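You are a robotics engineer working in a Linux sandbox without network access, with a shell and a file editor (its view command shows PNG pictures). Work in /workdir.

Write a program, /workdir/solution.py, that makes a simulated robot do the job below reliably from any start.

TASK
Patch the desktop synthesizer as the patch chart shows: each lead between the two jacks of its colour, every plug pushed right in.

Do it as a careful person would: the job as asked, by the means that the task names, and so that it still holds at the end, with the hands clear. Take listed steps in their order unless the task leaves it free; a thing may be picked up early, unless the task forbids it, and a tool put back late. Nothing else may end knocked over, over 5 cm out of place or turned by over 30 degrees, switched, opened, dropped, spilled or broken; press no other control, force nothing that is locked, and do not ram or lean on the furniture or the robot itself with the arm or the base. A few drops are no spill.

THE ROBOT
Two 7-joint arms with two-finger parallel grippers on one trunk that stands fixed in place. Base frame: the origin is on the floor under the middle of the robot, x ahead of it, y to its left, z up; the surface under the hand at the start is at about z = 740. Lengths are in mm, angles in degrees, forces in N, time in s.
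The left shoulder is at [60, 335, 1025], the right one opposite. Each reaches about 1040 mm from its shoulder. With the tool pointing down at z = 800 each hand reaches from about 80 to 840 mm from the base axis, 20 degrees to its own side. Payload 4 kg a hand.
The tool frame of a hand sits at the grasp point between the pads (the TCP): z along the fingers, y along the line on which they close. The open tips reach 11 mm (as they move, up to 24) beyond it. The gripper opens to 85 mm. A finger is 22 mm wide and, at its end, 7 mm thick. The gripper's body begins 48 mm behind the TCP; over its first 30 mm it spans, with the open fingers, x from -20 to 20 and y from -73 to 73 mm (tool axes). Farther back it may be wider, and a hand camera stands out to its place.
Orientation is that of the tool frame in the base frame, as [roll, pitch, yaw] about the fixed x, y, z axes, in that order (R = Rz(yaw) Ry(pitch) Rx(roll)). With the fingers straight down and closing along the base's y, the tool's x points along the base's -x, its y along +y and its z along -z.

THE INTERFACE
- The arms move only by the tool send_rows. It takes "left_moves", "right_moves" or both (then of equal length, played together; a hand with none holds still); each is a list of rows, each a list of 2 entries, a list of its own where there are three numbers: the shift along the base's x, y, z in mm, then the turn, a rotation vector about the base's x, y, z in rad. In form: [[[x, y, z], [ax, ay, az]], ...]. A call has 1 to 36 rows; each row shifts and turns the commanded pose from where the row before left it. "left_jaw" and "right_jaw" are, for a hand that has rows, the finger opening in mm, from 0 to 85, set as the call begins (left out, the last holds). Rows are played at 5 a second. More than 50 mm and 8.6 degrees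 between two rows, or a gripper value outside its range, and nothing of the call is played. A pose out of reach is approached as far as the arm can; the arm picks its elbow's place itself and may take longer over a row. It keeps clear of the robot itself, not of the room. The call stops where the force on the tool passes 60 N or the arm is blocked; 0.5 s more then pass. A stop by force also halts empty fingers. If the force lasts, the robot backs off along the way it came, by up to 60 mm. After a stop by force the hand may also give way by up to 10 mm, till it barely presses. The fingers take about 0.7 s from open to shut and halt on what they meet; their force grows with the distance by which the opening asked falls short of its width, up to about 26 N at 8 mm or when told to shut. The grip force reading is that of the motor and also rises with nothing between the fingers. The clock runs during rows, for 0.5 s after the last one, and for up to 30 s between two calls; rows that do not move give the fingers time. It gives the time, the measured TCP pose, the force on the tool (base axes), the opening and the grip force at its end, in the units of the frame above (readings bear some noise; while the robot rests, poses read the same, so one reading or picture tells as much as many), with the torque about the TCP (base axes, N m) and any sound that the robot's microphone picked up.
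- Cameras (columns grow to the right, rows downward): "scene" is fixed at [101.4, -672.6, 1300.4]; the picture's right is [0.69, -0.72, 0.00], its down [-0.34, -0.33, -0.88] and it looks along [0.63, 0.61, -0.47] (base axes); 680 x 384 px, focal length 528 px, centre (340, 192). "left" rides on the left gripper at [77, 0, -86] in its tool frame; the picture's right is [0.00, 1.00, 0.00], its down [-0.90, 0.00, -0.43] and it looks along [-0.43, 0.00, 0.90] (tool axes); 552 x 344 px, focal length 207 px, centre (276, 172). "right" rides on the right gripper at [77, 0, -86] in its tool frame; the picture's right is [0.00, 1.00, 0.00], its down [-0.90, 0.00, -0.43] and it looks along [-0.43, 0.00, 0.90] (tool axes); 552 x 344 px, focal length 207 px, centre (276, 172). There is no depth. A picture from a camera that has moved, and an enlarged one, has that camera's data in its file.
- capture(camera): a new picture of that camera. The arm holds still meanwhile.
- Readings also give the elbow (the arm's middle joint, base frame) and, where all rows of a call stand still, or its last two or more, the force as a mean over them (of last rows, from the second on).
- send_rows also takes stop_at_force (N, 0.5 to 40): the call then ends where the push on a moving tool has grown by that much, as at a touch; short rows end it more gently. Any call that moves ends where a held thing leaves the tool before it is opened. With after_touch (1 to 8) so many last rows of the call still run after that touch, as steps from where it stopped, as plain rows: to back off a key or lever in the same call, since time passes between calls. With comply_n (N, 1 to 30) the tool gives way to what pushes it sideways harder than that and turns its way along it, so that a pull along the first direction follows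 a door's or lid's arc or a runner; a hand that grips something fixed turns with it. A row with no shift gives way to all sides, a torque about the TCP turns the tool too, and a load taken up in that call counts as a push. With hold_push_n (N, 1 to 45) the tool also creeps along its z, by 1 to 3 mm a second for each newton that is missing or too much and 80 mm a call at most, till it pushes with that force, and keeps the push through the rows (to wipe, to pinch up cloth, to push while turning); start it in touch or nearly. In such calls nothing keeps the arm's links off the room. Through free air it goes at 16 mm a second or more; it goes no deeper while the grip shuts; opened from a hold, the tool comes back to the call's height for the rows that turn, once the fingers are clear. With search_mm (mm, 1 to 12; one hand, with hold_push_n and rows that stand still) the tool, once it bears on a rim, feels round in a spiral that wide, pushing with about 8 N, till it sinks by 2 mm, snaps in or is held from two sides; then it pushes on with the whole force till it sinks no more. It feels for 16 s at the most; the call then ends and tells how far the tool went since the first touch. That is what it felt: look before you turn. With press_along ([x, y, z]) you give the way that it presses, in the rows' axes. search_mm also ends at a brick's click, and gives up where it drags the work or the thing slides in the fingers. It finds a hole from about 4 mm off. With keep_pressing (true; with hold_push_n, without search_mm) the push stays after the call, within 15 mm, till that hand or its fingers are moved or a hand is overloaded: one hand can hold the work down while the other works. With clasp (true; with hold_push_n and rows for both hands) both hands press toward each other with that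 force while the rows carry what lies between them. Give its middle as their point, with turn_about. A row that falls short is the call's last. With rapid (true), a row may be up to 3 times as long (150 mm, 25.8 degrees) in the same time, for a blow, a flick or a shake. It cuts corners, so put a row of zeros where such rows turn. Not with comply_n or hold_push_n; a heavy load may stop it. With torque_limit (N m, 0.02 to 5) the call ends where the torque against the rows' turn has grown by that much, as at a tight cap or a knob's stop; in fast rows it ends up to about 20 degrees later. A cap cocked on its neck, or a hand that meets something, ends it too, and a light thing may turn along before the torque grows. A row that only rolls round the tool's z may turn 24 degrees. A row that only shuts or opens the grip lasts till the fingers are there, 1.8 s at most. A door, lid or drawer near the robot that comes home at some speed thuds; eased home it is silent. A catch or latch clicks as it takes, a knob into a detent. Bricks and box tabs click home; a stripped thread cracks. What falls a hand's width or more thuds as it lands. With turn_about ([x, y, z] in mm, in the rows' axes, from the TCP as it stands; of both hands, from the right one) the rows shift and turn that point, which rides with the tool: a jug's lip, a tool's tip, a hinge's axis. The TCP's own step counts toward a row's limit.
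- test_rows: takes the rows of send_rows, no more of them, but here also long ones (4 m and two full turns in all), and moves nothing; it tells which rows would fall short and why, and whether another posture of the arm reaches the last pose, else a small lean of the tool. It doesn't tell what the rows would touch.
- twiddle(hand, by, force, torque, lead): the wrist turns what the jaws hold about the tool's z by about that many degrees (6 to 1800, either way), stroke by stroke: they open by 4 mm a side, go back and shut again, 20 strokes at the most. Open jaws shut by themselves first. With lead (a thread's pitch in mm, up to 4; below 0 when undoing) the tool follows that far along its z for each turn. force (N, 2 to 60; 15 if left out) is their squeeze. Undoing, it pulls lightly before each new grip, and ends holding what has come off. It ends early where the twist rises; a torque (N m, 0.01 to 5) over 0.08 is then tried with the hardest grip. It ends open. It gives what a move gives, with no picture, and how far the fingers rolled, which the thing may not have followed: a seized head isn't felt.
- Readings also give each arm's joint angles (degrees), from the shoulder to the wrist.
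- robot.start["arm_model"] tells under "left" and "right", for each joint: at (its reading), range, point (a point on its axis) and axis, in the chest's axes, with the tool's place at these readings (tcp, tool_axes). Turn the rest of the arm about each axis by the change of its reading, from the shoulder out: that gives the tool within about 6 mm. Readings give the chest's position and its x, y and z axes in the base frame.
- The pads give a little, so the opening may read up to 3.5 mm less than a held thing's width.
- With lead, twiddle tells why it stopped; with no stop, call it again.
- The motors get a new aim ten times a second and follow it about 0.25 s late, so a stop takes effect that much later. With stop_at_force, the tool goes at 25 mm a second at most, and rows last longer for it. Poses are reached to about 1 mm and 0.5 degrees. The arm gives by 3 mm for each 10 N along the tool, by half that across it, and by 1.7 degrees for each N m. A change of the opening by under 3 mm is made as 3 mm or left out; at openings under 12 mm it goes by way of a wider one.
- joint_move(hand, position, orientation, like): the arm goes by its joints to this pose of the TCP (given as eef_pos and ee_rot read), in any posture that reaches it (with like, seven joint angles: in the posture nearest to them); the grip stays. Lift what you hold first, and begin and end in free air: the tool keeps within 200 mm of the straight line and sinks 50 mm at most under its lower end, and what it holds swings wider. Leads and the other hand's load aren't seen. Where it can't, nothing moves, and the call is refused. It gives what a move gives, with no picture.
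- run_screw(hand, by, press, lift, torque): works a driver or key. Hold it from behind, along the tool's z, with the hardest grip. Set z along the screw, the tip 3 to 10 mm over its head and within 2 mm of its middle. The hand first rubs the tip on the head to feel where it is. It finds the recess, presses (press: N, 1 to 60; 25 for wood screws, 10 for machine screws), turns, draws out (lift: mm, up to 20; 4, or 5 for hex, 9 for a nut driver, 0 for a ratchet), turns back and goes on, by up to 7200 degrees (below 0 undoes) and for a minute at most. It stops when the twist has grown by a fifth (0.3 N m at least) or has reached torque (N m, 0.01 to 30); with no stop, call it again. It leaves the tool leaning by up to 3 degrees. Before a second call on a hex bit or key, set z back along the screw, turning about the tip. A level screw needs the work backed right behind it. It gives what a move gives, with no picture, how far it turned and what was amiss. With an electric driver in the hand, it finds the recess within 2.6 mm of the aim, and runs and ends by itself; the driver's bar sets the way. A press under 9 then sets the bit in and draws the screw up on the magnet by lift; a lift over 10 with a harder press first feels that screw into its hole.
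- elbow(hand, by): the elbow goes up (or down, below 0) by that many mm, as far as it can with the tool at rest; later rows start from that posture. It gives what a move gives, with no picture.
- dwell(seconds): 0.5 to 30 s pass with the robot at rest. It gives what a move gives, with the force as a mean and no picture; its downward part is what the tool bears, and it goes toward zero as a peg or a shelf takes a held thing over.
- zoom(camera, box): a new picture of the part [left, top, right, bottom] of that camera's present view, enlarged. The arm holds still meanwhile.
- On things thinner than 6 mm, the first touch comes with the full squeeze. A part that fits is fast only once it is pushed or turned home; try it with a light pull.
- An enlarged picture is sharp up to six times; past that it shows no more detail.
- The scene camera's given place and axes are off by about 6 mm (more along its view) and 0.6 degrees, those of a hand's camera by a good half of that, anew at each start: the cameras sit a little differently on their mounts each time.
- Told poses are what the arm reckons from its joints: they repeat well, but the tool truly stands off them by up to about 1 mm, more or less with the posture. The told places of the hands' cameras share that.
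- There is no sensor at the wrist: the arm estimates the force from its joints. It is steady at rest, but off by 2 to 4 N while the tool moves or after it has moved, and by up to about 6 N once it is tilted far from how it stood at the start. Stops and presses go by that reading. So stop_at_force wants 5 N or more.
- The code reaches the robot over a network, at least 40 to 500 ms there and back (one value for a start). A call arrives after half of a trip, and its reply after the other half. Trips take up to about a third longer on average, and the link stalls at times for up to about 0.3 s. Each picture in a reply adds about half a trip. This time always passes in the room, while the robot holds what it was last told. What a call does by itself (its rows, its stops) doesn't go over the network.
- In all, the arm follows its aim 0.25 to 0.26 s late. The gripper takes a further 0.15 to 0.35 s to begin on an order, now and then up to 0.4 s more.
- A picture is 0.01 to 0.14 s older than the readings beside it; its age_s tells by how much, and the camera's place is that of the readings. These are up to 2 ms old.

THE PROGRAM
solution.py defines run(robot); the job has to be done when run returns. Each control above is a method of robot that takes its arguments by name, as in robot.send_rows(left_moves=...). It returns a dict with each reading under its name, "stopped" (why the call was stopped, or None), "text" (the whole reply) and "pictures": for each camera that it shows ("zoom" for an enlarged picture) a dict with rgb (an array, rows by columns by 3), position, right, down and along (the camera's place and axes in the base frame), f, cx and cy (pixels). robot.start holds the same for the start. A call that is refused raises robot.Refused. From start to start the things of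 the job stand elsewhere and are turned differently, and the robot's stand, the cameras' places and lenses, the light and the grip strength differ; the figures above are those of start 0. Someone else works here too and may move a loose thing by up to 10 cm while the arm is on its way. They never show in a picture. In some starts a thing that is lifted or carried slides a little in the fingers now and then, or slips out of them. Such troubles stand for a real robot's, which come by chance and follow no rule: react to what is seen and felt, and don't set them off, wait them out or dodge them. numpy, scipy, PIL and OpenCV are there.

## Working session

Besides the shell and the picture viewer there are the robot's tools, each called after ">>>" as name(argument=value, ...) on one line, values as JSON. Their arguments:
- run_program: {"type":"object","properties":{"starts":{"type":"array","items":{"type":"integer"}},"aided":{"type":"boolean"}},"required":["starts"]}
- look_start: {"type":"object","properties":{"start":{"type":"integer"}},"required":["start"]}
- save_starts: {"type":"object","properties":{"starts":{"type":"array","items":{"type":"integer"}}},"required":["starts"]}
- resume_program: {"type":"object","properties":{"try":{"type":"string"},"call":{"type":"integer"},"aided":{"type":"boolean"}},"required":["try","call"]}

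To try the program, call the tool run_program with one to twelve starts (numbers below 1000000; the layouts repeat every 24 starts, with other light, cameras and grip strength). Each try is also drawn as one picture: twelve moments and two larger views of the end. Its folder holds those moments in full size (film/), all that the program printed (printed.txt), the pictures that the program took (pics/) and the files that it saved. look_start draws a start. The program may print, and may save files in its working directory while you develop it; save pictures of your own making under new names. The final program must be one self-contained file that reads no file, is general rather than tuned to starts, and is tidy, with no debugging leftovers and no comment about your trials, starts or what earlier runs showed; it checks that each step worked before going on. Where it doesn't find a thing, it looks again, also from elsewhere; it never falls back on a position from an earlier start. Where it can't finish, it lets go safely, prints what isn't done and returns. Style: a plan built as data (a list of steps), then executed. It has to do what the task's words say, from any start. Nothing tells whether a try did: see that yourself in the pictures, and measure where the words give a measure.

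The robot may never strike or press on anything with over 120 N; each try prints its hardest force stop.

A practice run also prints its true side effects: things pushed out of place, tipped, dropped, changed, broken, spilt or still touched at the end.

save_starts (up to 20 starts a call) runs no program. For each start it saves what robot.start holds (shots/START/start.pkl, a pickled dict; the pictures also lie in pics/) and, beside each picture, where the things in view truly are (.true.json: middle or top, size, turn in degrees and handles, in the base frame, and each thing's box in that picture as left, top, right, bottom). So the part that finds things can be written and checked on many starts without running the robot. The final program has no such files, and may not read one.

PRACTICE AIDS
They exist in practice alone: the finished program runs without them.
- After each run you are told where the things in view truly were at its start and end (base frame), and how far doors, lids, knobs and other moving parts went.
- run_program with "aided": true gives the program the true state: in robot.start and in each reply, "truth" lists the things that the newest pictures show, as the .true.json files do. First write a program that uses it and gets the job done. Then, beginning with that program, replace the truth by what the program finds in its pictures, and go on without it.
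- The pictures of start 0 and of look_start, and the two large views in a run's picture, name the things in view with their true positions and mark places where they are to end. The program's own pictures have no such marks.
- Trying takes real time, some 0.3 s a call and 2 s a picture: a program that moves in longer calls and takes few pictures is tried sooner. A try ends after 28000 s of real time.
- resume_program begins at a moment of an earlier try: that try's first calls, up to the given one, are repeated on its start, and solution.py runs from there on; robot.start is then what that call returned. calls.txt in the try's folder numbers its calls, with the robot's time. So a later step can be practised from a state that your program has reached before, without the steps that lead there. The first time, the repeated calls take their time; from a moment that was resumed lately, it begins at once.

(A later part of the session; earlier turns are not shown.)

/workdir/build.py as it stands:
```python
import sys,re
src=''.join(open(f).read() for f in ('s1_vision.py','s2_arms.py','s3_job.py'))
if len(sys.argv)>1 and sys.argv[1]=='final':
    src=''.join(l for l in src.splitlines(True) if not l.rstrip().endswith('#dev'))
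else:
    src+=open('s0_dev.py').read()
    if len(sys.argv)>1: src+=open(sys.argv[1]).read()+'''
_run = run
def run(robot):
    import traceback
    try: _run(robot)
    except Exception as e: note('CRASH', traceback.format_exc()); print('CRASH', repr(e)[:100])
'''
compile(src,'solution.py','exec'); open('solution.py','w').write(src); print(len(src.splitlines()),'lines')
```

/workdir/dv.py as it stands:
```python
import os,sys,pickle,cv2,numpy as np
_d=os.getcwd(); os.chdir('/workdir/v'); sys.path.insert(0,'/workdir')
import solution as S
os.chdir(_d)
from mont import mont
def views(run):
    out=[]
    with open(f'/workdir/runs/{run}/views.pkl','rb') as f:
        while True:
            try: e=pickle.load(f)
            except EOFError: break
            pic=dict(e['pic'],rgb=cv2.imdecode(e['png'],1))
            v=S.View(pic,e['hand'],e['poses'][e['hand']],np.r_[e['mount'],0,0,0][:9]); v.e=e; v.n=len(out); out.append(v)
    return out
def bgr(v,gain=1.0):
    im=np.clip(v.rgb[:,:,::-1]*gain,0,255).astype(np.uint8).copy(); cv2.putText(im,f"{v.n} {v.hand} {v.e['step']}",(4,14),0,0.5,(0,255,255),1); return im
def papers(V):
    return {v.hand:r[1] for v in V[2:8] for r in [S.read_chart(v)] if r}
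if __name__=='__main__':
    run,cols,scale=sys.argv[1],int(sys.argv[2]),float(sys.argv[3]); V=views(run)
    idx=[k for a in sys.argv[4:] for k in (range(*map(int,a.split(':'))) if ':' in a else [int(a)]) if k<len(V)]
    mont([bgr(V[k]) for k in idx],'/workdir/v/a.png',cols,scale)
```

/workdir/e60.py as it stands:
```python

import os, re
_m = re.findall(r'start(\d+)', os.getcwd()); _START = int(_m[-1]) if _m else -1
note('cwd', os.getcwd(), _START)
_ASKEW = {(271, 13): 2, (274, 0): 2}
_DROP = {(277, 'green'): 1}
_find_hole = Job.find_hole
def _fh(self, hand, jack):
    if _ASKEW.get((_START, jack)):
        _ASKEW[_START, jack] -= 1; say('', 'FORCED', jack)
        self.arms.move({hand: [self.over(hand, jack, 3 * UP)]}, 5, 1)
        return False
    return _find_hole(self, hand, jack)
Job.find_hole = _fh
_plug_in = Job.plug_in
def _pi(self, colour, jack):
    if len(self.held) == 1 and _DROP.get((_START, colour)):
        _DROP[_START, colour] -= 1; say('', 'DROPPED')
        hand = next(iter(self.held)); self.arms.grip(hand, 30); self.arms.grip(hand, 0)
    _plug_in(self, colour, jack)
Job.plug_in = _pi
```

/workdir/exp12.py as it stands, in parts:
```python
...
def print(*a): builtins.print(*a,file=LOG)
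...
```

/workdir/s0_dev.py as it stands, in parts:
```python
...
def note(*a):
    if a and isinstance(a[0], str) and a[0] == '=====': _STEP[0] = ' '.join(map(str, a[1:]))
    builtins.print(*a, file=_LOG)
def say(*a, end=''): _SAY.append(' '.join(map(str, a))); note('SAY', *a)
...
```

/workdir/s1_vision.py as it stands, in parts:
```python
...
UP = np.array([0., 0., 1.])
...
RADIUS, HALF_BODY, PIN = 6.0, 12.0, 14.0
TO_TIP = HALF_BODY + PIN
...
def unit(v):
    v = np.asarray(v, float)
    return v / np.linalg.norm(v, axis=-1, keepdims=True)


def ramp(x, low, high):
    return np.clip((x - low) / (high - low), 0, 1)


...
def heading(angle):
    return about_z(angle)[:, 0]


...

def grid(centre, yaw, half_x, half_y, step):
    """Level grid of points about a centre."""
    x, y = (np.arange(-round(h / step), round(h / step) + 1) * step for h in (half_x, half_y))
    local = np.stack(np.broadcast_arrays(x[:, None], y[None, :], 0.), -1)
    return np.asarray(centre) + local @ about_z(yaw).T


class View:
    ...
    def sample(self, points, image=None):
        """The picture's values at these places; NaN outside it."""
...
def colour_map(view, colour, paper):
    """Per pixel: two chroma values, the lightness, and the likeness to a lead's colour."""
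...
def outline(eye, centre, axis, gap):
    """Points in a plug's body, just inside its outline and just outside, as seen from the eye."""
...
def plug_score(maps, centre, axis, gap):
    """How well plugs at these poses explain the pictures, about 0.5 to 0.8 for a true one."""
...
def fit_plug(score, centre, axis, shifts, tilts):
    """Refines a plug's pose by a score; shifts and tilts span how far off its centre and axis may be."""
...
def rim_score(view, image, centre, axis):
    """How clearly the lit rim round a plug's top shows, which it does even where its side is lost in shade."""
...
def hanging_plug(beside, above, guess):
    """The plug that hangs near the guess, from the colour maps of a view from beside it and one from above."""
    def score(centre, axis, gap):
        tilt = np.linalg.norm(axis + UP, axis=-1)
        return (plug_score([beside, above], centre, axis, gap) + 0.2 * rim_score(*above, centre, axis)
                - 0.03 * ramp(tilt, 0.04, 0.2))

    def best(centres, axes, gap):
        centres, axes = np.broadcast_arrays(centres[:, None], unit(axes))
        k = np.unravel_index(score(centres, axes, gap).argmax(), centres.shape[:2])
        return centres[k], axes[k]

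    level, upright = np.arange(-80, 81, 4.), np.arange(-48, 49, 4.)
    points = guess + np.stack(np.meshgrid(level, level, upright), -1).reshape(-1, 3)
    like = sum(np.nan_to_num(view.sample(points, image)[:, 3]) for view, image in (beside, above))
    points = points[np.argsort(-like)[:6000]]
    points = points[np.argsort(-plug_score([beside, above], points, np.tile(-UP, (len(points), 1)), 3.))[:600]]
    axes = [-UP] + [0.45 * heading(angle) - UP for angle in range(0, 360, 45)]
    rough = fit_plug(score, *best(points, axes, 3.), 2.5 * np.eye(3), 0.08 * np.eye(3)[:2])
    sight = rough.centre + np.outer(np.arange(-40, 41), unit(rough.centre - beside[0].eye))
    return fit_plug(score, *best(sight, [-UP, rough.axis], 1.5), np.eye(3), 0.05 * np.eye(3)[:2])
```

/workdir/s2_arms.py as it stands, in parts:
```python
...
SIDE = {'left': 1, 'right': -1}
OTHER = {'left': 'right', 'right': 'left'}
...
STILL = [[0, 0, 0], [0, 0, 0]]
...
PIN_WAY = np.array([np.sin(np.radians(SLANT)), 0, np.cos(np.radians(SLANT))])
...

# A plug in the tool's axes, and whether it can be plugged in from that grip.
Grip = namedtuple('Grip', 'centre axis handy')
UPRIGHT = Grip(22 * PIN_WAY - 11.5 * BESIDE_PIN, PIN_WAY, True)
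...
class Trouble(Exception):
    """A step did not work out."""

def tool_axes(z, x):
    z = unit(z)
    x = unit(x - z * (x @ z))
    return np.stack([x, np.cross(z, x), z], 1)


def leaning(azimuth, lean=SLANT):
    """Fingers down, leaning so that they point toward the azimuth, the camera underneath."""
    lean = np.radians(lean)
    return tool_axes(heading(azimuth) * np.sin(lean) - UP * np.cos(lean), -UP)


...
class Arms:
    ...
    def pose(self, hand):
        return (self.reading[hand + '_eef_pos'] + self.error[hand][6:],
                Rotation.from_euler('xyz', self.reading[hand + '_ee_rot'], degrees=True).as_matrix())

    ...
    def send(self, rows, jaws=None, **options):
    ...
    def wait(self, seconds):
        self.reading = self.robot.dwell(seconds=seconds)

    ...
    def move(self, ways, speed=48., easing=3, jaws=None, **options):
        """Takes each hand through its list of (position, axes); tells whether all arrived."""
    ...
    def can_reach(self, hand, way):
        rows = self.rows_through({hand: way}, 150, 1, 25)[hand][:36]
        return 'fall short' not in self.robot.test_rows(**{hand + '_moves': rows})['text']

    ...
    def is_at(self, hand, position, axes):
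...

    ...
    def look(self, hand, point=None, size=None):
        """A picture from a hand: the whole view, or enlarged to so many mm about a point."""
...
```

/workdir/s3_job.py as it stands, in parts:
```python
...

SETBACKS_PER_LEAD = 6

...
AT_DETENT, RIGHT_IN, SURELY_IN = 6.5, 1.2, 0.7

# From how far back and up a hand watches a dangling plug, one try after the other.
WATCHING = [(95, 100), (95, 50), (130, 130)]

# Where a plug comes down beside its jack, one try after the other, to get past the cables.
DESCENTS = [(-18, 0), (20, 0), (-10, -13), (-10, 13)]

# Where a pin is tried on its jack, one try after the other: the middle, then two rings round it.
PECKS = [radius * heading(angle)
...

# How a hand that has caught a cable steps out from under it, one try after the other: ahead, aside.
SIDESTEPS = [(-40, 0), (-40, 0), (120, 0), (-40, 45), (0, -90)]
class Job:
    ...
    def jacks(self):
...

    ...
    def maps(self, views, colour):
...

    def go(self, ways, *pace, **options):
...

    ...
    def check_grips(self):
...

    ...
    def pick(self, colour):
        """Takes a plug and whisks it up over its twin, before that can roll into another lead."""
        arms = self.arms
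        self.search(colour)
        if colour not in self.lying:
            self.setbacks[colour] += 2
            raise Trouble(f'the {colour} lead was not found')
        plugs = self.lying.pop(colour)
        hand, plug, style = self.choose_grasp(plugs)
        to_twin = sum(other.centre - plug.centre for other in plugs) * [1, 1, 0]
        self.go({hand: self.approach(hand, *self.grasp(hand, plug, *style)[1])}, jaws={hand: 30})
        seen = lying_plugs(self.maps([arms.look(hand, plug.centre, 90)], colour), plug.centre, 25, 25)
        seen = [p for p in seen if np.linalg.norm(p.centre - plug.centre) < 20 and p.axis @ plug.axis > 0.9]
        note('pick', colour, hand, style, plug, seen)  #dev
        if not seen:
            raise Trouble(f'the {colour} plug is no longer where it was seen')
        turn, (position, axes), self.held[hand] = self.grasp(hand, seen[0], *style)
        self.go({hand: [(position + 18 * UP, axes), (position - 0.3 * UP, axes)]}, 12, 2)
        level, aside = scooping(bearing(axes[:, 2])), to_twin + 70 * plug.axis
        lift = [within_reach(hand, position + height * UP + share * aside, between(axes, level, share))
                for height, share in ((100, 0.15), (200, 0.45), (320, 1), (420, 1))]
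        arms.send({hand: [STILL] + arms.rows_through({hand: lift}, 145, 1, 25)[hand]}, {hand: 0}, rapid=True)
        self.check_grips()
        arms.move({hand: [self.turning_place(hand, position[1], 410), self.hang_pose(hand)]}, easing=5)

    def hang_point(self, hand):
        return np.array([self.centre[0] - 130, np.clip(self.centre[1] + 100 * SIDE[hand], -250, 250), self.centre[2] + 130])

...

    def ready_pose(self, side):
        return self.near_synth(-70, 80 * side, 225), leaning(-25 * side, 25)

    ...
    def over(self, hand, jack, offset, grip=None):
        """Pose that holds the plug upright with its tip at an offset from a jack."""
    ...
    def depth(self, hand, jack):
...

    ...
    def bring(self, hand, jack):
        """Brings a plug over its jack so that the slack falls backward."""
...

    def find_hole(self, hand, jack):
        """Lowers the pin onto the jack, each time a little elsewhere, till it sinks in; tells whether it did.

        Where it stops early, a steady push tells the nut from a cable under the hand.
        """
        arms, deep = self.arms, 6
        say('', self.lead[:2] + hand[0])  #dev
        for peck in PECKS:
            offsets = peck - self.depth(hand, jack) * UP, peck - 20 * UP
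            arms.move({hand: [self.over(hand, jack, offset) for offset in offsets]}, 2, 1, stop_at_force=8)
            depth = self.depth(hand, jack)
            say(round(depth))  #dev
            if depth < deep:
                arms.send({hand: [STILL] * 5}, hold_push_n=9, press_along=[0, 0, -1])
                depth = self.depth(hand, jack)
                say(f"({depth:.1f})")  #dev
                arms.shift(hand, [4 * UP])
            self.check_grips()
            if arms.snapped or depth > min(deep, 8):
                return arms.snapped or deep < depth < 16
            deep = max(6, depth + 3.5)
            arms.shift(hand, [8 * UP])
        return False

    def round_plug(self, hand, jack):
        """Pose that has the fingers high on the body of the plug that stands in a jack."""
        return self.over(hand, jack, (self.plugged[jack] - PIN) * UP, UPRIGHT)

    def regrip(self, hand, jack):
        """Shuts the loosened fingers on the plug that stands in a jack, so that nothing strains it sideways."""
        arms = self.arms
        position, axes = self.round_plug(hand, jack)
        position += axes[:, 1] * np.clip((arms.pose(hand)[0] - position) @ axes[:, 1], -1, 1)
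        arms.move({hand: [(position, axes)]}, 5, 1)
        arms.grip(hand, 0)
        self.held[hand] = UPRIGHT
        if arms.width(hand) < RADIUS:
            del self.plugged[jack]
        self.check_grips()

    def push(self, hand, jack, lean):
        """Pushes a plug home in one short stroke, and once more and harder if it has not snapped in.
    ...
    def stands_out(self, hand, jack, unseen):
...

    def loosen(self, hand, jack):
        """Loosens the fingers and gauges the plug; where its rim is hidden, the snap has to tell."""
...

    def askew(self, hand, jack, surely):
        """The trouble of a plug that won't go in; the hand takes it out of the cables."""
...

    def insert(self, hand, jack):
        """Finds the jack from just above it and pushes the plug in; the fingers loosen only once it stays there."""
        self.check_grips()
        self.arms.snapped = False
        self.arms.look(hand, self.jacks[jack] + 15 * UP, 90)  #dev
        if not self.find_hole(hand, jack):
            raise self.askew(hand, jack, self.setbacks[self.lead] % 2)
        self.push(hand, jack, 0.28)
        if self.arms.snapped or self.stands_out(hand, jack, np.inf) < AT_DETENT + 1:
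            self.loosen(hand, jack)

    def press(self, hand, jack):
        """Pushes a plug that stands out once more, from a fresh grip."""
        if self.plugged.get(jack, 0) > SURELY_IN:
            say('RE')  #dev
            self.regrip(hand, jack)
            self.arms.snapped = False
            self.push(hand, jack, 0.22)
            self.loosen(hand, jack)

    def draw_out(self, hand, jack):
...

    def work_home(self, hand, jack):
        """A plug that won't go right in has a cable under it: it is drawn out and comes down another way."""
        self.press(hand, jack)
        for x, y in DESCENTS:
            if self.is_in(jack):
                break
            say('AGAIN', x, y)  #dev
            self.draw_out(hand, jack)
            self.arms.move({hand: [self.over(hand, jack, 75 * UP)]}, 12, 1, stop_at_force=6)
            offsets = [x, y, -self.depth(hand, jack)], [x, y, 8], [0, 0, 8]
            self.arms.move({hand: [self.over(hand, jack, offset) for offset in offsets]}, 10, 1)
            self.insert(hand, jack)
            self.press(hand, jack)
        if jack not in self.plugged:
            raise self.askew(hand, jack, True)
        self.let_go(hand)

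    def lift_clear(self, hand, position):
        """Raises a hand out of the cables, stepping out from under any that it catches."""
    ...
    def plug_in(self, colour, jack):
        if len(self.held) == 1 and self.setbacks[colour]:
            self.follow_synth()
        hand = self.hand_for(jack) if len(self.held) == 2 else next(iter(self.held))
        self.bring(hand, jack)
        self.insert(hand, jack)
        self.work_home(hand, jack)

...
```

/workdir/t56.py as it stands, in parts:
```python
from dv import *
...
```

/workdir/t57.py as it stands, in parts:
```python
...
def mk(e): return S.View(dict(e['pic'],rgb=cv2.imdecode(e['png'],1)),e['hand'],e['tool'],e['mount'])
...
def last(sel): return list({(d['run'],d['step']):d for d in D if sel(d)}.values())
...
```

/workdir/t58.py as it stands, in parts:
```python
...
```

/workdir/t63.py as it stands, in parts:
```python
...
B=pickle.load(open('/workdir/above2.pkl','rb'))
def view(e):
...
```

```bash
cd /workdir; sed -i "s/05\[01\]_/05[012]_/" t56.py; python3 t56.py; cat > t67.py <<'E'
from t57 import *
K=last(lambda d:d['col']=='white')
def f(d):
    vs=[mk(e) for e in d['es']]; maps=[(v,S.colour_map(v,'white',d['P'][v.hand])) for v in vs]
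    p=S.hanging_plug(*maps,d['g']); out=[]
    for v,im in maps:
        core,inner,outer=(v.sample(x,im) for x in S.outline(v.eye,p.centre,p.axis,1.5))
        out.append(np.r_[np.median(core[:,:2],0)*100,np.exp(np.median(core[:,2])/0.12)-0.05,core[:,3].mean(),S.plug_score([(v,im)],p.centre,p.axis,1.5)])
    return d['run'][4:]+' %d '%d['first']+f"{p.score:.2f} {(p.centre-d['g']).round()} B {out[0]} A {out[1]} rim {S.rim_score(*maps[1],p.centre,p.axis):.2f} {S.rim_score(*maps[0],p.centre,p.axis):.2f}"
for l in sorted(Pool().map(f,K),key=lambda l:l.split()[2])[:26]: print(l)
E
python3 t67.py
```

```text
770
start137 0 0.22 [ 14.  -3. -17.] B [-0.45 -0.77  0.64  1.    0.06] A [-0.29 -0.23  0.62  0.98  0.07] rim 0.96 0.00
start137 0 0.24 [ 11.  -3. -15.] B [-0.45 -0.77  0.61  1.    0.04] A [-0.3  -0.05  0.63  0.97  0.1 ] rim 1.00 0.00
start137 1 0.26 [ 13.  -4. -16.] B [-0.45 -0.77  0.64  1.    0.09] A [-0.16  0.2   0.61  0.97  0.09] rim 0.99 0.00
start137 0 0.26 [ 13.  -4. -15.] B [-1.19  0.55  0.58  1.    0.08] A [-0.44 -0.34  0.79  0.98  0.11] rim 0.99 0.00
start137 0 0.26 [ 12.  -3. -16.] B [-0.45 -0.77  0.63  1.    0.08] A [-0.32  0.05  0.68  0.99  0.11] rim 0.99 0.00
start275 1 0.28 [-3. -1.  8.] B [-0.41 -0.14  0.51  0.91  0.44] A [-0.64 -1.33  0.5   0.98  0.11] rim 0.00 0.00
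start240 0 0.33 [4. 6. 4.] B [3.16 8.87 0.71 0.   0.  ] A [-0.6  -0.96  0.8   1.    0.53] rim 0.47 0.00
start275 0 0.37 [  5. -11.  -6.] B [-0.41 -0.18  0.46  0.86  0.39] A [-0.51 -1.63  0.46  0.98  0.03] rim 0.97 0.00
start275 0 0.40 [ 0. -6.  1.] B [-0.55 -0.26  0.5   0.89  0.44] A [-0.51 -0.15  0.34  0.66 -0.03] rim 1.00 0.07
start275 0 0.42 [ 0. -6.  2.] B [-0.44 -0.32  0.5   0.88  0.49] A [-0.5  -0.3   0.36  0.7  -0.05] rim 0.98 0.87
start137 0 0.43 [ 2. -9.  1.] B [-0.45 -0.77  0.62  1.    0.44] A [-0.11  0.55  0.44  0.84  0.05] rim 1.00 0.04
start240 0 0.43 [-4.  7. 22.] B [-0.63 -0.34  0.36  0.63  0.28] A [-0.51 -0.85  0.8   1.    0.4 ] rim 0.59 0.27
start240 0 0.45 [-5.  3. 23.] B [-0.47 -0.74  0.43  0.75  0.28] A [-0.58 -0.88  0.82  1.    0.48] rim 0.50 0.00
start240 0 0.46 [-5.  2. 24.] B [-0.55 -0.47  0.38  0.68  0.28] A [-0.52 -0.88  0.81  1.    0.48] rim 0.52 0.00
start248 0 0.47 [-9. 27. 18.] B [0.2  0.69 0.3  0.49 0.14] A [-0.07 -0.23  0.77  1.    0.57] rim 0.73 0.25
start249 0 0.48 [-7.  6.  5.] B [0.2  0.99 0.46 0.85 0.43] A [-0.28 -0.36  0.83  1.    0.34] rim 0.60 0.00
start249 1 0.50 [  0. -12.   1.] B [-0.01  0.53  0.58  1.    0.55] A [-0.15  0.39  0.58  0.96  0.04] rim 1.00 0.29
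start240 1 0.53 [-0. -8.  1.] B [-0.45 -0.42  0.55  0.97  0.58] A [-0.7  -0.48  0.39  0.78  0.08] rim 1.00 0.23
start248 1 0.53 [  1. -12.   0.] B [0.09 0.02 0.64 1.   0.61] A [-0.1   0.2   0.41  0.77  0.05] rim 1.00 0.26
start248 0 0.53 [-3. -9. 13.] B [0.03 0.05 0.47 0.81 0.43] A [-0.14 -0.32  0.76  1.    0.42] rim 0.69 0.00
start194 1 0.54 [ 1. -7. -1.] B [0.41 0.46 0.77 1.   0.6 ] A [0.03 0.73 0.49 0.85 0.08] rim 1.00 0.23
start194 0 0.54 [ 1. -7. -1.] B [0.39 0.65 0.72 1.   0.58] A [0.13 0.81 0.47 0.82 0.09] rim 1.00 0.25
start249 0 0.54 [  0. -12.  13.] B [0.13 0.86 0.47 0.82 0.4 ] A [-0.25 -0.48  0.88  1.    0.42] rim 0.81 0.37
start271 1 0.54 [ 2. -9. -1.] B [-0.07  0.25  0.6   1.    0.59] A [-0.28  0.49  0.45  0.84  0.1 ] rim 1.00 0.28
start194 0 0.55 [ 1. -7. -1.] B [0.36 0.62 0.68 1.   0.6 ] A [0.15 0.79 0.5  0.85 0.1 ] rim 1.00 0.34
start194 0 0.55 [ 1. -7. -1.] B [0.37 0.64 0.73 1.   0.59] A [0.17 0.74 0.53 0.88 0.12] rim 1.00 0.28
```

```bash
cd /workdir; cp s1_vision.py bak_s1_052.py; cp s3_job.py bak_s3_052.py; python3 - <<'E'
s=open('s1_vision.py').read()
old=s[s.index("        tilt = np.linalg.norm(axis + UP, axis=-1)\n"):s.index("    def best(centres, axes, gap):")]
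new='''        tilt, rim = np.linalg.norm(axis + UP, axis=-1), rim_score(*above, centre, axis)
        side, top = (plug_score([seen], centre, axis, gap) for seen in (beside, above))
        return (side + np.maximum(top, 0.35 * rim)) / 2 + 0.1 * rim - 0.03 * ramp(tilt, 0.04, 0.2)

'''
s=s.replace(old,new)
old=s[s.index("    sight = rough.centre + np.outer"):]
rest=old[old.index("0.05 * np.eye(3)[:2])\n")+len("0.05 * np.eye(3)[:2])\n"):]
new='''    sight = tool_axes(rough.centre - beside[0].eye, UP)
    points = rough.centre + np.mgrid[-1:2, -1:2, -40:41].reshape(3, -1).T @ sight.T
    return fit_plug(score, *best(points, [-UP, rough.axis], 1.5), np.eye(3), 0.05 * np.eye(3)[:2])


def held_tip(view, image, tip, axis):
    """How far a held plug shows off its supposed place, along its axis and across, and how clearly."""
    across = unit(np.cross(axis, view.eye - tip))
    pin = [[(-back, width * side, 0) for width in (1.3, 2.2)] for back in (2, 4, 6, 8) for side in (1, -1)]
    pin += [[(beyond, aside, 0.6) for beyond in (-0.4, 0.7)] for aside in (-0.6, 0, 0.6)]
    body = [[(-PIN - back, width * side, 0) for width in (5, 6.4)] for back in (2, 5, 8) for side in (1, -1)]
    body += [[(beyond - PIN, aside, np.sqrt(33 - aside ** 2)) for beyond in (-0.6, 0.6)] for aside in (-4.5, -3, 0, 3, 4.5)]
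    shifts = np.mgrid[-9:9.1:0.2, -4:4.1:0.2, 0:1].reshape(3, -1).T
    edges = tip + (shifts[:, None, None] + (pin + body)) @ [axis, across, np.cross(across, axis)]
    step = np.subtract(*np.moveaxis(np.nan_to_num(view.sample(edges, image)), -2, 0))
    contrast = np.linalg.norm(step[..., :3], axis=-1)
    score = (contrast / (contrast + 0.03)).mean(-1) + 0.5 * step[:, len(pin):, 3].mean(-1)
    along, aside, _ = shifts[score.argmax()]
    return along, aside * across, score.max()
'''
s=s.replace(old,new+rest)
a=open('s2_arms.py').read()
ta=a[a.index("def tool_axes"):a.index("def leaning")]
a=a.replace(ta,''); open('s2_arms.py','w').write(a)
s=s.replace("def grid(centre",ta+"def grid(centre",1)
open('s1_vision.py','w').write(s)
E
python3 build.py; python3 t67.py | head -24; python3 t58.py; python3 t57.py p | awk '{print $NF}' | sort | head -8 | tr '\n' ' '
```

```text
1338 lines
start137 0 0.27 [ 12.  -3. -15.] B [-0.45 -0.77  0.62  1.    0.04] A [-0.41 -0.19  0.65  0.97  0.02] rim 1.00 0.00
start137 0 0.28 [  9.  -0. -14.] B [-0.45 -0.77  0.64  1.    0.07] A [-0.59 -1.07  0.5   0.87  0.05] rim 1.00 0.00
start240 0 0.28 [5. 6. 2.] B [3.21 8.75 0.72 0.   0.  ] A [-0.59 -0.96  0.8   1.    0.53] rim 0.46 0.00
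start137 0 0.29 [ 13.  -3. -16.] B [-0.45 -0.77  0.63  1.    0.09] A [-0.4  -0.45  0.72  0.99  0.06] rim 1.00 0.00
start137 1 0.30 [ 13.  -3. -15.] B [-0.45 -0.77  0.64  1.    0.1 ] A [-0.36 -0.41  0.64  0.97  0.04] rim 1.00 0.00
start240 0 0.37 [-5.  7. 23.] B [-0.45 -0.67  0.41  0.69  0.28] A [-0.51 -0.84  0.8   1.    0.42] rim 0.51 0.00
start248 0 0.40 [-9. 27. 18.] B [0.21 0.74 0.3  0.48 0.14] A [-0.07 -0.23  0.77  1.    0.57] rim 0.73 0.24
start240 0 0.41 [-5.  3. 23.] B [-0.53 -0.51  0.37  0.66  0.3 ] A [-0.51 -0.88  0.81  1.    0.5 ] rim 0.41 0.00
start240 0 0.41 [-5.  3. 23.] B [-0.49 -0.74  0.42  0.75  0.28] A [-0.58 -0.86  0.82  1.    0.51] rim 0.46 0.00
start249 0 0.42 [-7.  6.  5.] B [0.26 1.1  0.46 0.85 0.44] A [-0.27 -0.36  0.83  1.    0.35] rim 0.61 0.00
start248 0 0.46 [-3. -9. 13.] B [0.04 0.07 0.47 0.81 0.42] A [-0.14 -0.31  0.76  1.    0.41] rim 0.68 0.00
start249 0 0.46 [  0. -12.  13.] B [0.12 0.85 0.47 0.82 0.4 ] A [-0.26 -0.48  0.88  1.    0.42] rim 0.80 0.36
start248 0 0.48 [-9. 27. 18.] B [-0.08  0.19  0.36  0.57  0.28] A [-0.08 -0.23  0.81  1.    0.59] rim 0.72 0.32
start249 0 0.48 [ -1. -12.  15.] B [0.07 0.61 0.53 0.97 0.45] A [-0.26 -0.46  0.87  1.    0.41] rim 0.81 0.00
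start137 0 0.49 [ 1. -9.  2.] B [-0.47 -0.42  0.59  1.    0.44] A [-0.05  0.56  0.48  0.86  0.01] rim 1.00 0.00
start137 0 0.49 [ 1. -9.  2.] B [-0.45 -0.77  0.63  1.    0.44] A [-0.06  0.56  0.47  0.84  0.01] rim 1.00 0.00
start240 0 0.49 [ 0. -8. 11.] B [-0.38 -0.3   0.43  0.77  0.36] A [-0.58 -0.89  0.74  1.    0.54] rim 0.73 0.90
start248 0 0.49 [-9. 27. 17.] B [0.03 0.6  0.39 0.62 0.3 ] A [-0.05 -0.2   0.79  1.    0.59] rim 0.71 0.30
start275 0 0.49 [ 2. -7. -0.] B [-0.39 -0.16  0.48  0.87  0.48] A [-0.38 -0.48  0.54  0.9  -0.16] rim 1.00 0.00
start248 0 0.50 [-9. 27. 18.] B [0.21 0.47 0.42 0.67 0.32] A [-0.03 -0.17  0.85  1.    0.58] rim 0.76 0.25
start249 0 0.50 [ -2. -11.  12.] B [0.01 0.71 0.47 0.8  0.41] A [-0.31 -0.45  0.89  1.    0.5 ] rim 0.76 0.33
start249 0 0.52 [ -3. -10.  14.] B [-0.09  0.49  0.57  0.95  0.4 ] A [-0.32 -0.51  0.89  1.    0.57] rim 0.70 0.00
start275 1 0.52 [ 2. -7.  0.] B [-0.25 -0.05  0.5   0.9   0.52] A [-0.49  0.25  0.5   0.86 -0.18] rim 0.99 0.00
start275 0 0.52 [ 1. -6.  2.] B [-0.47 -0.38  0.51  0.89  0.51] A [-0.44 -0.17  0.37  0.71 -0.05] rim 0.97 0.92
234 moved [0.11 0.32 1.41 3.93] tilted [0.01 0.02 0.06 0.09] score [0.44 0.72 0.78 0.86]
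tilt old [0.01 0.03 0.06 0.11] new [0.01 0.03 0.05 0.08]
false white [0.18 0.3  0.33 0.36]
0.4 0.68 0.7 0.7 0.71 0.72 0.72 0.72 
```

```bash
cd /workdir; python3 - <<'E'
s=open('s3_job.py').read()
def rep(a,b,new):
    global s
    i=s.index(a); j=s.index(b,i); s=s[:i]+new+s[j:]
rep("# From how far back and up a hand watches","# Where a plug comes down",'''# How far aside a plug dangles, and from how far back and up the free hand watches it, one try after the other.
WATCHING = [(100, 95, 100), (240, 95, 100), (240, 95, 50), (240, 130, 130)]

''')
rep("# Where a pin is tried on its jack","# How a hand that has caught",'''# How far ahead of its jack a pin comes down, and how wide it then feels round, one try after the other.
PECKS = [(-0.3, 0), (-1.6, 0), (1, 0), (-0.3, 6), (-0.3, 9)]

''')
rep("    def hang_point(self, hand):","    def ready_pose",'''    def hang_point(self, hand, aside=WATCHING[0][0]):
        x, y, z = self.centre
        return np.array([x - 130, np.clip(y + aside * SIDE[hand], -250, 250), z + 130])

    def hang_pose(self, hand, aside=WATCHING[0][0]):
        """Pose at which the free plug dangles at the hang point, given how the cable leaves the hand."""
        azimuth, grip = -25 * SIDE[hand], self.held[hand]
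        axes = leaning(azimuth)
        cable = -axes @ grip.axis
        bend = (np.degrees(np.arctan2(cable @ heading(azimuth), -cable[2])) + 90) % 360 - 90
        out, down = (np.interp(bend, (-90, 0, 90, 180), arc) for arc in ((-90, 0, 90, 50), (335, 389, 335, 272)))
        return self.hang_point(hand, aside) + [-out, 0, down] - axes @ grip.centre, axes

    def catch_pose(self, hand, point, back=0., up=0., axis=-UP, azimuth=52):
        """Pose that takes a plug hanging at a point in the grip to plug in from."""
        ahead = tool_axes(axis, heading(-azimuth * SIDE[hand]))
        axes = tool_axes(ahead @ PIN_WAY, axis)
        return point - axes @ UPRIGHT.centre - ahead @ [back, 0, up], axes

    def way_to_catch(self, hand, plug):
        """Way to a dangling plug, as well in line with it as the arm allows where the cable's curl tilts it."""
        for share in (1, 0.7, 0.4, 0):
            axis = unit(share * plug.axis - (1 - share) * UP)
            for azimuth in (52, 35, 70):
                way = [self.catch_pose(hand, plug.centre, *offset, axis, azimuth) for offset in ((45, 10), (0, 0))]
                if way[0][1][2, 2] > -0.975 and self.arms.can_reach(hand, way):
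                    if (share, azimuth) != (1, 52): say('way', share, azimuth)  #dev
                    return way
        raise Trouble(f'the hanging {self.lead} plug is out of reach')

    def watch_hanging(self, hand, guess):
        """The plug that dangles near the guess, once it has stopped swinging, or None."""
        last, misses = None, 0
        for count in range(12):
            self.arms.wait(0.5 if last else 2.5 + 2 * misses)
            self.check_grips()
            views = [self.arms.look(eye, guess, 150) for eye in (hand, OTHER[hand])]
            plug = hanging_plug(*self.maps(views, self.lead), guess)
            note('hanging', self.lead, plug, 'off', plug.centre - guess)  #dev
            clear = plug.score > 0.38
            if clear and last and np.linalg.norm(plug.centre - last.centre) < 2:
                if count > 4: say('swing', count)  #dev
                return plug
            last, misses = (plug, misses) if clear else (None, misses + 1)
            if misses > 2:
                break
        say('unseen')  #dev
        return None

    def catch(self, colour):
        arms = self.arms
        holder, = self.held
        hand = OTHER[holder]
        for aside, back, up in WATCHING:
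            hanging = self.hang_pose(holder, aside)
            if not arms.is_at(holder, *hanging):
                arms.move({holder: [hanging]}, easing=5)
            guess = self.hang_point(holder, aside) + arms.pose(holder)[0] - hanging[0]
            self.go({hand: [self.catch_pose(hand, guess, back, up)]}, jaws={hand: 46})
            if plug := self.watch_hanging(hand, guess):
                break
        else:
            self.setbacks[colour] += 1
            raise Trouble(f'the hanging {colour} plug was not seen at rest')
        self.go({hand: self.way_to_catch(hand, plug)}, 25)
        arms.grip(hand, 0)
        position, axes = arms.pose(hand)
        self.held[hand] = Grip((plug.centre - position) @ axes * [1, 0, 1], unit(plug.axis @ axes * [1, 0, 1]), True)
        self.check_grips()

''')
rep("    def find_hole(self, hand, jack):","    def round_plug",'''    def see_grip(self, hand, jack):
        """Corrects the grip by where the plug shows over its jack; tells whether it still sits right.

        A part of what shows as a shift across is the camera's own error.
        """
        (position, axes), grip = self.arms.pose(hand), self.held[hand]
        seen, = self.maps([self.arms.look(hand, self.jacks[jack] + 15 * UP, 90)], self.lead)
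        along, across, score = held_tip(*seen, position + axes @ (grip.centre + TO_TIP * grip.axis), axes @ grip.axis)
        say(f'<{along:.0f} {across @ axes[:, 1]:.1f}' + ('?>' if score < 0.6 else '>'))  #dev
        if score < 0.52 or abs(along) > 4.7:
            return False
        self.held[hand] = grip._replace(centre=grip.centre + along * grip.axis + 0.75 * across @ axes)
        return True

    def find_hole(self, hand, jack):
        """Lowers the pin onto the jack, each time a little elsewhere, till it sinks in; tells whether it did."""
        arms = self.arms
        for ahead, width in PECKS:
            peck, deep = ahead * unit(arms.pose(hand)[1][:, 2] * [1, 1, 0]), 4.5
            way = [self.over(hand, jack, peck - depth * UP) for depth in (self.depth(hand, jack), 18)]
            arms.move({hand: way}, 2, 1, stop_at_force=8)
            say(round(self.depth(hand, jack)))  #dev
            if width and self.depth(hand, jack) < deep:
                arms.send({hand: [STILL] * 6}, hold_push_n=9, search_mm=width, press_along=[0, 0, -1])
                deep = 5 if arms.reading['stopped'] else 7
                say(('s' if arms.reading['stopped'] else 'sn') + f'{self.depth(hand, jack):.0f}')  #dev
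            self.check_grips()
            if arms.snapped or self.depth(hand, jack) > deep:
                return arms.snapped or self.depth(hand, jack) < 14
            arms.move({hand: [self.over(hand, jack, (16 if width else 5) * UP)]}, 6, 1)
            if width and not self.see_grip(hand, jack):
                break
        return False

''')
rep("    def insert(self, hand, jack):","        self.push(hand, jack, 0.28)",'''    def insert(self, hand, jack, wary):
        """Finds the jack from just above it and pushes the plug in; the fingers loosen only once it stays there.

        Cables may hide the plug, so a grip that looks wrong counts only where there is reason to be wary.
        """
        self.check_grips()
        self.arms.snapped = False
        say('', self.lead[:2] + hand[0])  #dev
        if not self.see_grip(hand, jack) and wary:
            raise self.askew(hand, jack, True)
        if not self.find_hole(hand, jack):
            raise self.askew(hand, jack, self.setbacks[self.lead] % 2)
''')
s=s.replace("""offsets]}, 10, 1)
            self.insert(hand, jack)""","""offsets]}, 10, 1)
            self.insert(hand, jack, shifted)""")
s=s.replace("""            say('AGAIN', x, y)  #dev
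""","""            say('AGAIN', x, y)  #dev
            shifted = jack not in self.plugged
""")
s=s.replace("""        self.bring(hand, jack)
        self.insert(hand, jack)""","""        self.bring(hand, jack)
        self.insert(hand, jack, self.setbacks[colour] % 2)""")
open('s3_job.py','w').write(s)
E
grep -n "def work_home" -A 20 s3_job.py; grep -n "def askew" -A 8 s3_job.py; grep -n "def take_anew" -A 12 s3_job.py
```

```text
498:    def work_home(self, hand, jack):
499-        """A plug that won't go right in has a cable under it: it is drawn out and comes down another way."""
500-        self.press(hand, jack)
501-        for x, y in DESCENTS:
502-            if self.is_in(jack):
503-                break
504-            say('AGAIN', x, y)  #dev
505-            shifted = jack not in self.plugged
506-            self.draw_out(hand, jack)
507-            self.arms.move({hand: [self.over(hand, jack, 75 * UP)]}, 12, 1, stop_at_force=6)
508-            offsets = [x, y, -self.depth(hand, jack)], [x, y, 8], [0, 0, 8]
509-            self.arms.move({hand: [self.over(hand, jack, offset) for offset in offsets]}, 10, 1)
510-            self.insert(hand, jack, shifted)
511-            self.press(hand, jack)
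512-        if jack not in self.plugged:
513-            raise self.askew(hand, jack, True)
514-        self.let_go(hand)
515-
516-    def lift_clear(self, hand, position):
517-        """Raises a hand out of the cables, stepping out from under any that it catches."""
518-        arms = self.arms
459:    def askew(self, hand, jack, surely):
460-        """The trouble of a plug that won't go in; the hand takes it out of the cables."""
461-        self.draw_out(hand, jack)
462-        self.lift_clear(hand, self.over(hand, jack, 130 * UP)[0])
463-        self.held[hand] = self.held[hand]._replace(handy=not surely)
464-        return Trouble(f'the {self.lead} plug did not go into its jack')
465-
466-    def insert(self, hand, jack, wary):
467-        """Finds the jack from just above it and pushes the plug in; the fingers loosen only once it stays there.
325:    def take_anew(self, colour, hand):
326-        """Lets a plug that lies awkwardly in the fingers dangle from the other hand, and catches it."""
327-        arms, holder = self.arms, OTHER[hand]
328-        position, axes = self.hang_pose(holder)
329-        arms.move({holder: [(position - 90 * UP, axes)]}, 36)
330-        arms.move({hand: [self.catch_pose(hand, self.hang_point(holder), 30, 70)], holder: [(position, axes)]}, 30)
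331-        arms.grip(hand, 46)
332-        del self.held[hand]
333-        self.catch(colour)
334-
335-    def make_ready(self, colour):
336-        """Brings both plugs over the synthesizer, each in a grip to plug in from."""
337-        self.both(self.ready_pose, easing=5)
```

```bash
cd /workdir; python3 - <<'E'
s=open('s3_job.py').read()
def rep(a,b,new):
    global s
    i=s.index(a); j=s.index(b,i); s=s[:i]+new+s[j:]
rep("    def askew(self, hand, jack, surely):","    def press(self",'''    def askew(self, hand, jack):
        """The trouble of a plug that won't go in. The hand takes it out of the cables; a grip gets two tries."""
        self.draw_out(hand, jack)
        self.lift_clear(hand, self.over(hand, jack, 130 * UP)[0])
        self.held[hand] = self.held[hand]._replace(handy=not self.held[hand].strained, strained=True)
        return Trouble(f'the {self.lead} plug did not go into its jack')

    def insert(self, hand, jack):
        """Finds the jack from just above it and pushes the plug in; the fingers loosen only once it stays there.

        Cables may hide the plug, so a grip that looks wrong counts only once it has been strained.
        """
        self.check_grips()
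        self.arms.snapped = False
        say('', self.lead[:2] + hand[0])  #dev
        shifted = not self.see_grip(hand, jack) and self.held[hand].strained
        if shifted or not self.find_hole(hand, jack):
            raise self.askew(hand, jack)
        self.push(hand, jack, 0.28)
        if self.arms.snapped or self.stands_out(hand, jack, np.inf) < AT_DETENT + 1:
            self.loosen(hand, jack)
        else:
            self.held[hand] = self.held[hand]._replace(strained=True)

''')
s=s.replace("            shifted = jack not in self.plugged\n","").replace("self.insert(hand, jack, shifted)","self.insert(hand, jack)").replace("self.insert(hand, jack, self.setbacks[colour] % 2)","self.insert(hand, jack)")
s=s.replace("raise self.askew(hand, jack, True)","raise self.askew(hand, jack)")
s=s.replace("SETBACKS_PER_LEAD = 6","SETBACKS_PER_LEAD = 9")
s=s.replace("""            self.setbacks[colour] += 1
            raise Trouble(f'the hanging""","""            self.setbacks[colour] += 2
            raise Trouble(f'the hanging""")
s=s.replace("@ axes[:, 1], -1, 1)","@ axes[:, 1], -1.5, 1.5)")
open('s3_job.py','w').write(s)
a=open('s2_arms.py').read()
a=a.replace("""# A plug in the tool's axes, and whether it can be plugged in from that grip.
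Grip = namedtuple('Grip', 'centre axis handy')""","""# A plug in the tool's axes, whether it can be plugged in from that grip, and whether that has failed before.
Grip = namedtuple('Grip', 'centre axis handy strained', defaults=[False])""")
open('s2_arms.py','w').write(a)
d=open('s0_dev.py').read().replace('2500','2700'); open('s0_dev.py','w').write(d)
e=open('e60.py').read().replace("{(271, 13): 2, (274, 0): 2}","{(295, 13): 2}").replace("{(277, 'green'): 1}","{(301, 'purple'): 1}"); open('e60.py','w').write(e)
E
python3 build.py e60.py; python3 -m pyflakes solution.py 2>/dev/null | head; cat > t68.py <<'E'
from t63 import *
COL={c[:2]:c for c in S.INKS}
for b in B[::60]:
    v=view(b['e']); p,ax=v.tool; g=S.Grip(*b['grip'])
    al,ac,s=S.held_tip(v,S.colour_map(v,COL[b['tag'][:2]],b['paper']),b['tip'],ax@g.axis)
    print(round(al,1),round(ac@ax[:,1],1),round(s,2),'|',round(b['w'],1),round(b['u'],1),round(b['s'],2))
E
python3 t68.py; grep -h "^SUMMARY" runs/052_start26[47]/log.txt | grep -o "real.*"; grep -n "def put_down" -A 12 s3_job.py
```

```text
1396 lines
-1.0 1.0 1.12 | -1.0 1.0 1.12
1.4 2.2 1.2 | 1.4 2.2 1.2
-2.0 1.6 0.9 | -2.0 1.6 0.9
-1.2 -1.4 1.24 | -1.2 -1.4 1.24
0.6 1.0 0.88 | 0.6 1.0 0.88
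0.0 -0.6 0.97 | 0.0 -0.6 0.97
-0.2 0.2 1.15 | -0.2 0.2 1.15
-0.6 0.6 0.96 | -0.6 0.6 0.96
-1.0 -0.4 1.16 | -1.0 -0.4 1.16
-9.0 -1.2 0.65 | -9.0 -1.2 0.65
-1.4 1.4 0.76 | -1.4 1.4 0.76
real 2216
real 2163
594:    def put_down(self):
595-        """Lays the lead in the hands down beside the synthesizer, or lets go of it if its other end is in."""
596-        if len(self.held) == 2:
597-            self.both(lambda side: (self.near_synth(-125, 75 * side, 15), leaning(-30 * side)))
598-        for hand in list(self.held):
599-            if len(self.held) == 1 and not any(jack in self.plugged for jack in self.patch[self.lead]):
600-                way = [self.near_synth(0, y * SIDE[hand], z) for y, z in ((230, 380), (260, 200), (400, 30))]
601-                self.arms.move({hand: [(position, leaning(0)) for position in way]}, 25)
602-            self.let_go(hand)
603-
604-    def recover(self):
605-        """After a setback: frees the hands that hold nothing of use, and gives a lead up after too many."""
606-        self.setbacks[self.lead] += 1
```

```bash
cd /workdir && cat s0_dev.py && cat e60.py && cat build.py && cat sm.sh && wc -l s1_vision.py s2_arms.py s3_job.py solution.py
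```

```text
import pickle, time, builtins
np.set_printoptions(precision=2, suppress=True, linewidth=250)
_LOG = open('log.txt', 'w', buffering=1); _T0 = time.time(); _PICS = []; _SAY = []; _STEP = ['']
def note(*a):
    if a and isinstance(a[0], str) and a[0] == '=====': _STEP[0] = ' '.join(map(str, a[1:]))
    builtins.print(*a, file=_LOG)
def say(*a, end=''): _SAY.append(' '.join(map(str, a))); note('SAY', *a)
def report(r, hands, tag=''):
    extra = [l for l in r['text'].split('\n') if l and not l.startswith(('left_', 'right_', 'time', 'chest', 'left joints', 'right joints'))]
    for h in hands:
        note(' ', tag, 't', r['time'], 'R', round(time.time() - _T0, 1), h[0], r[h + '_eef_pos'], r[h + '_ee_rot'], 'F', r[h + '_force'], 'w', r[h + '_width'], 'q', [round(q) for q in r[h + '_joint angles']])
    if r['stopped'] or extra: note('   !!', r['stopped'], extra)
def keep(picture, hand, arms, reply):
    meta = {k: v for k, v in picture.items() if k != 'rgb'}
    _PICS.append(dict(pic=meta, png=cv2.imencode('.png', picture['rgb'])[1], hand=hand, mount=arms.error[hand].copy(), step=_STEP[0],
                      poses={h: arms.pose(h) for h in SIDE}, widths={h: arms.width(h) for h in SIDE}, truth=reply.get('truth'), time=reply.get('time')))
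    with open('views.pkl', 'ab') as f: pickle.dump(_PICS.pop(), f)
    keep.truth = reply.get('truth')
    keep.n = getattr(keep, 'n', -1) + 1
    note('  pic', keep.n, hand, 'real', round(time.time() - _T0))
def finish():
    note('SUMMARY', ' '.join(_SAY), 'real', round(time.time() - _T0))

RESUME = None
class Counted:
    def __init__(self, robot): self._r = robot; self.n = 0; self.start = robot.start; self.Refused = robot.Refused
    def __getattr__(self, name):
        f = getattr(self._r, name)
        def call(**k):
            self.n += 1
            return f(**k)
        return call
def checkpoint(job, plan):
    if time.time() - _T0 > 2700: finish(); raise RuntimeError('dev time limit')
    note('=====', *plan[0]); note('call', job.arms.robot.n)
    state = {k: v for k, v in job.__dict__.items() if k != 'arms'}
    def plain(x):
        if isinstance(x, (Plug, Grip)): return (type(x).__name__, *x)
        if isinstance(x, Counter): return x
        if isinstance(x, dict): return {k: plain(v) for k, v in x.items()}
        if isinstance(x, list): return [plain(v) for v in x]
        return x
    lens = {h: {k: l[k] for k in ('f', 'cx', 'cy')} for h, l in job.arms.lens.items()}
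    with open('states.pkl', 'ab') as f: pickle.dump((job.arms.robot.n, plain(state), job.arms.error, lens, plan), f)
def resumed(job):
    if not RESUME: return None
    def back(x):
        if isinstance(x, tuple) and x and isinstance(x[0], str) and x[0] in ('Plug', 'Grip'): return globals()[x[0]](*x[1:])
        if isinstance(x, Counter): return x
        if isinstance(x, dict): return {k: back(v) for k, v in x.items()}
        if isinstance(x, list): return [back(v) for v in x]
        return x
    with open(f'/workdir/runs/{RESUME[0]}/states.pkl', 'rb') as f:
        while True:
            n, state, mount, lens, plan = pickle.load(f)
            if n == RESUME[1]: break
    job.__dict__.update(back(state)); job.arms.error = mount; job.arms.lens = lens; job.arms.robot.n = n
    job.arms.wait(0.5)
    return plan

import os, re
_m = re.findall(r'start(\d+)', os.getcwd()); _START = int(_m[-1]) if _m else -1
note('cwd', os.getcwd(), _START)
_ASKEW = {(295, 13): 2}
_DROP = {(301, 'purple'): 1}
_find_hole = Job.find_hole
def _fh(self, hand, jack):
    if _ASKEW.get((_START, jack)):
        _ASKEW[_START, jack] -= 1; say('', 'FORCED', jack)
        self.arms.move({hand: [self.over(hand, jack, 3 * UP)]}, 5, 1)
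        return False
    return _find_hole(self, hand, jack)
Job.find_hole = _fh
_plug_in = Job.plug_in
def _pi(self, colour, jack):
    if len(self.held) == 1 and _DROP.get((_START, colour)):
        _DROP[_START, colour] -= 1; say('', 'DROPPED')
        hand = next(iter(self.held)); self.arms.grip(hand, 30); self.arms.grip(hand, 0)
    _plug_in(self, colour, jack)
Job.plug_in = _pi
import sys,re
src=''.join(open(f).read() for f in ('s1_vision.py','s2_arms.py','s3_job.py'))
if len(sys.argv)>1 and sys.argv[1]=='final':
    src=''.join(l for l in src.splitlines(True) if not l.rstrip().endswith('#dev'))
else:
    src+=open('s0_dev.py').read()
    if len(sys.argv)>1: src+=open(sys.argv[1]).read()+'''
_run = run
def run(robot):
    import traceback
    try: _run(robot)
    except Exception as e: note('CRASH', traceback.format_exc()); print('CRASH', repr(e)[:100])
'''
compile(src,'solution.py','exec'); open('solution.py','w').write(src); print(len(src.splitlines()),'lines')
#!/bin/bash
for r in runs/$1*; do echo -n "${r#runs/}: "; grep -h "^SAY\|^SETBACK" $r/log.txt | sed 's/^SAY//; s/^SETBACK.*fingers/[LOST]/; s/^SETBACK.*was sent/[STUCK]/; s/^SETBACK.*no longer.*/[GONE]/; s/^SETBACK.*at rest/[NOHANG]/; s/^SETBACK.*its jack/[NOHOLE]/' | tr '\n' ' ' | sed 's/  */ /g' | cut -c1-${2:-1100}; echo; done
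   461 s1_vision.py
   165 s2_arms.py
   682 s3_job.py
  1396 solution.py
  2704 total
```

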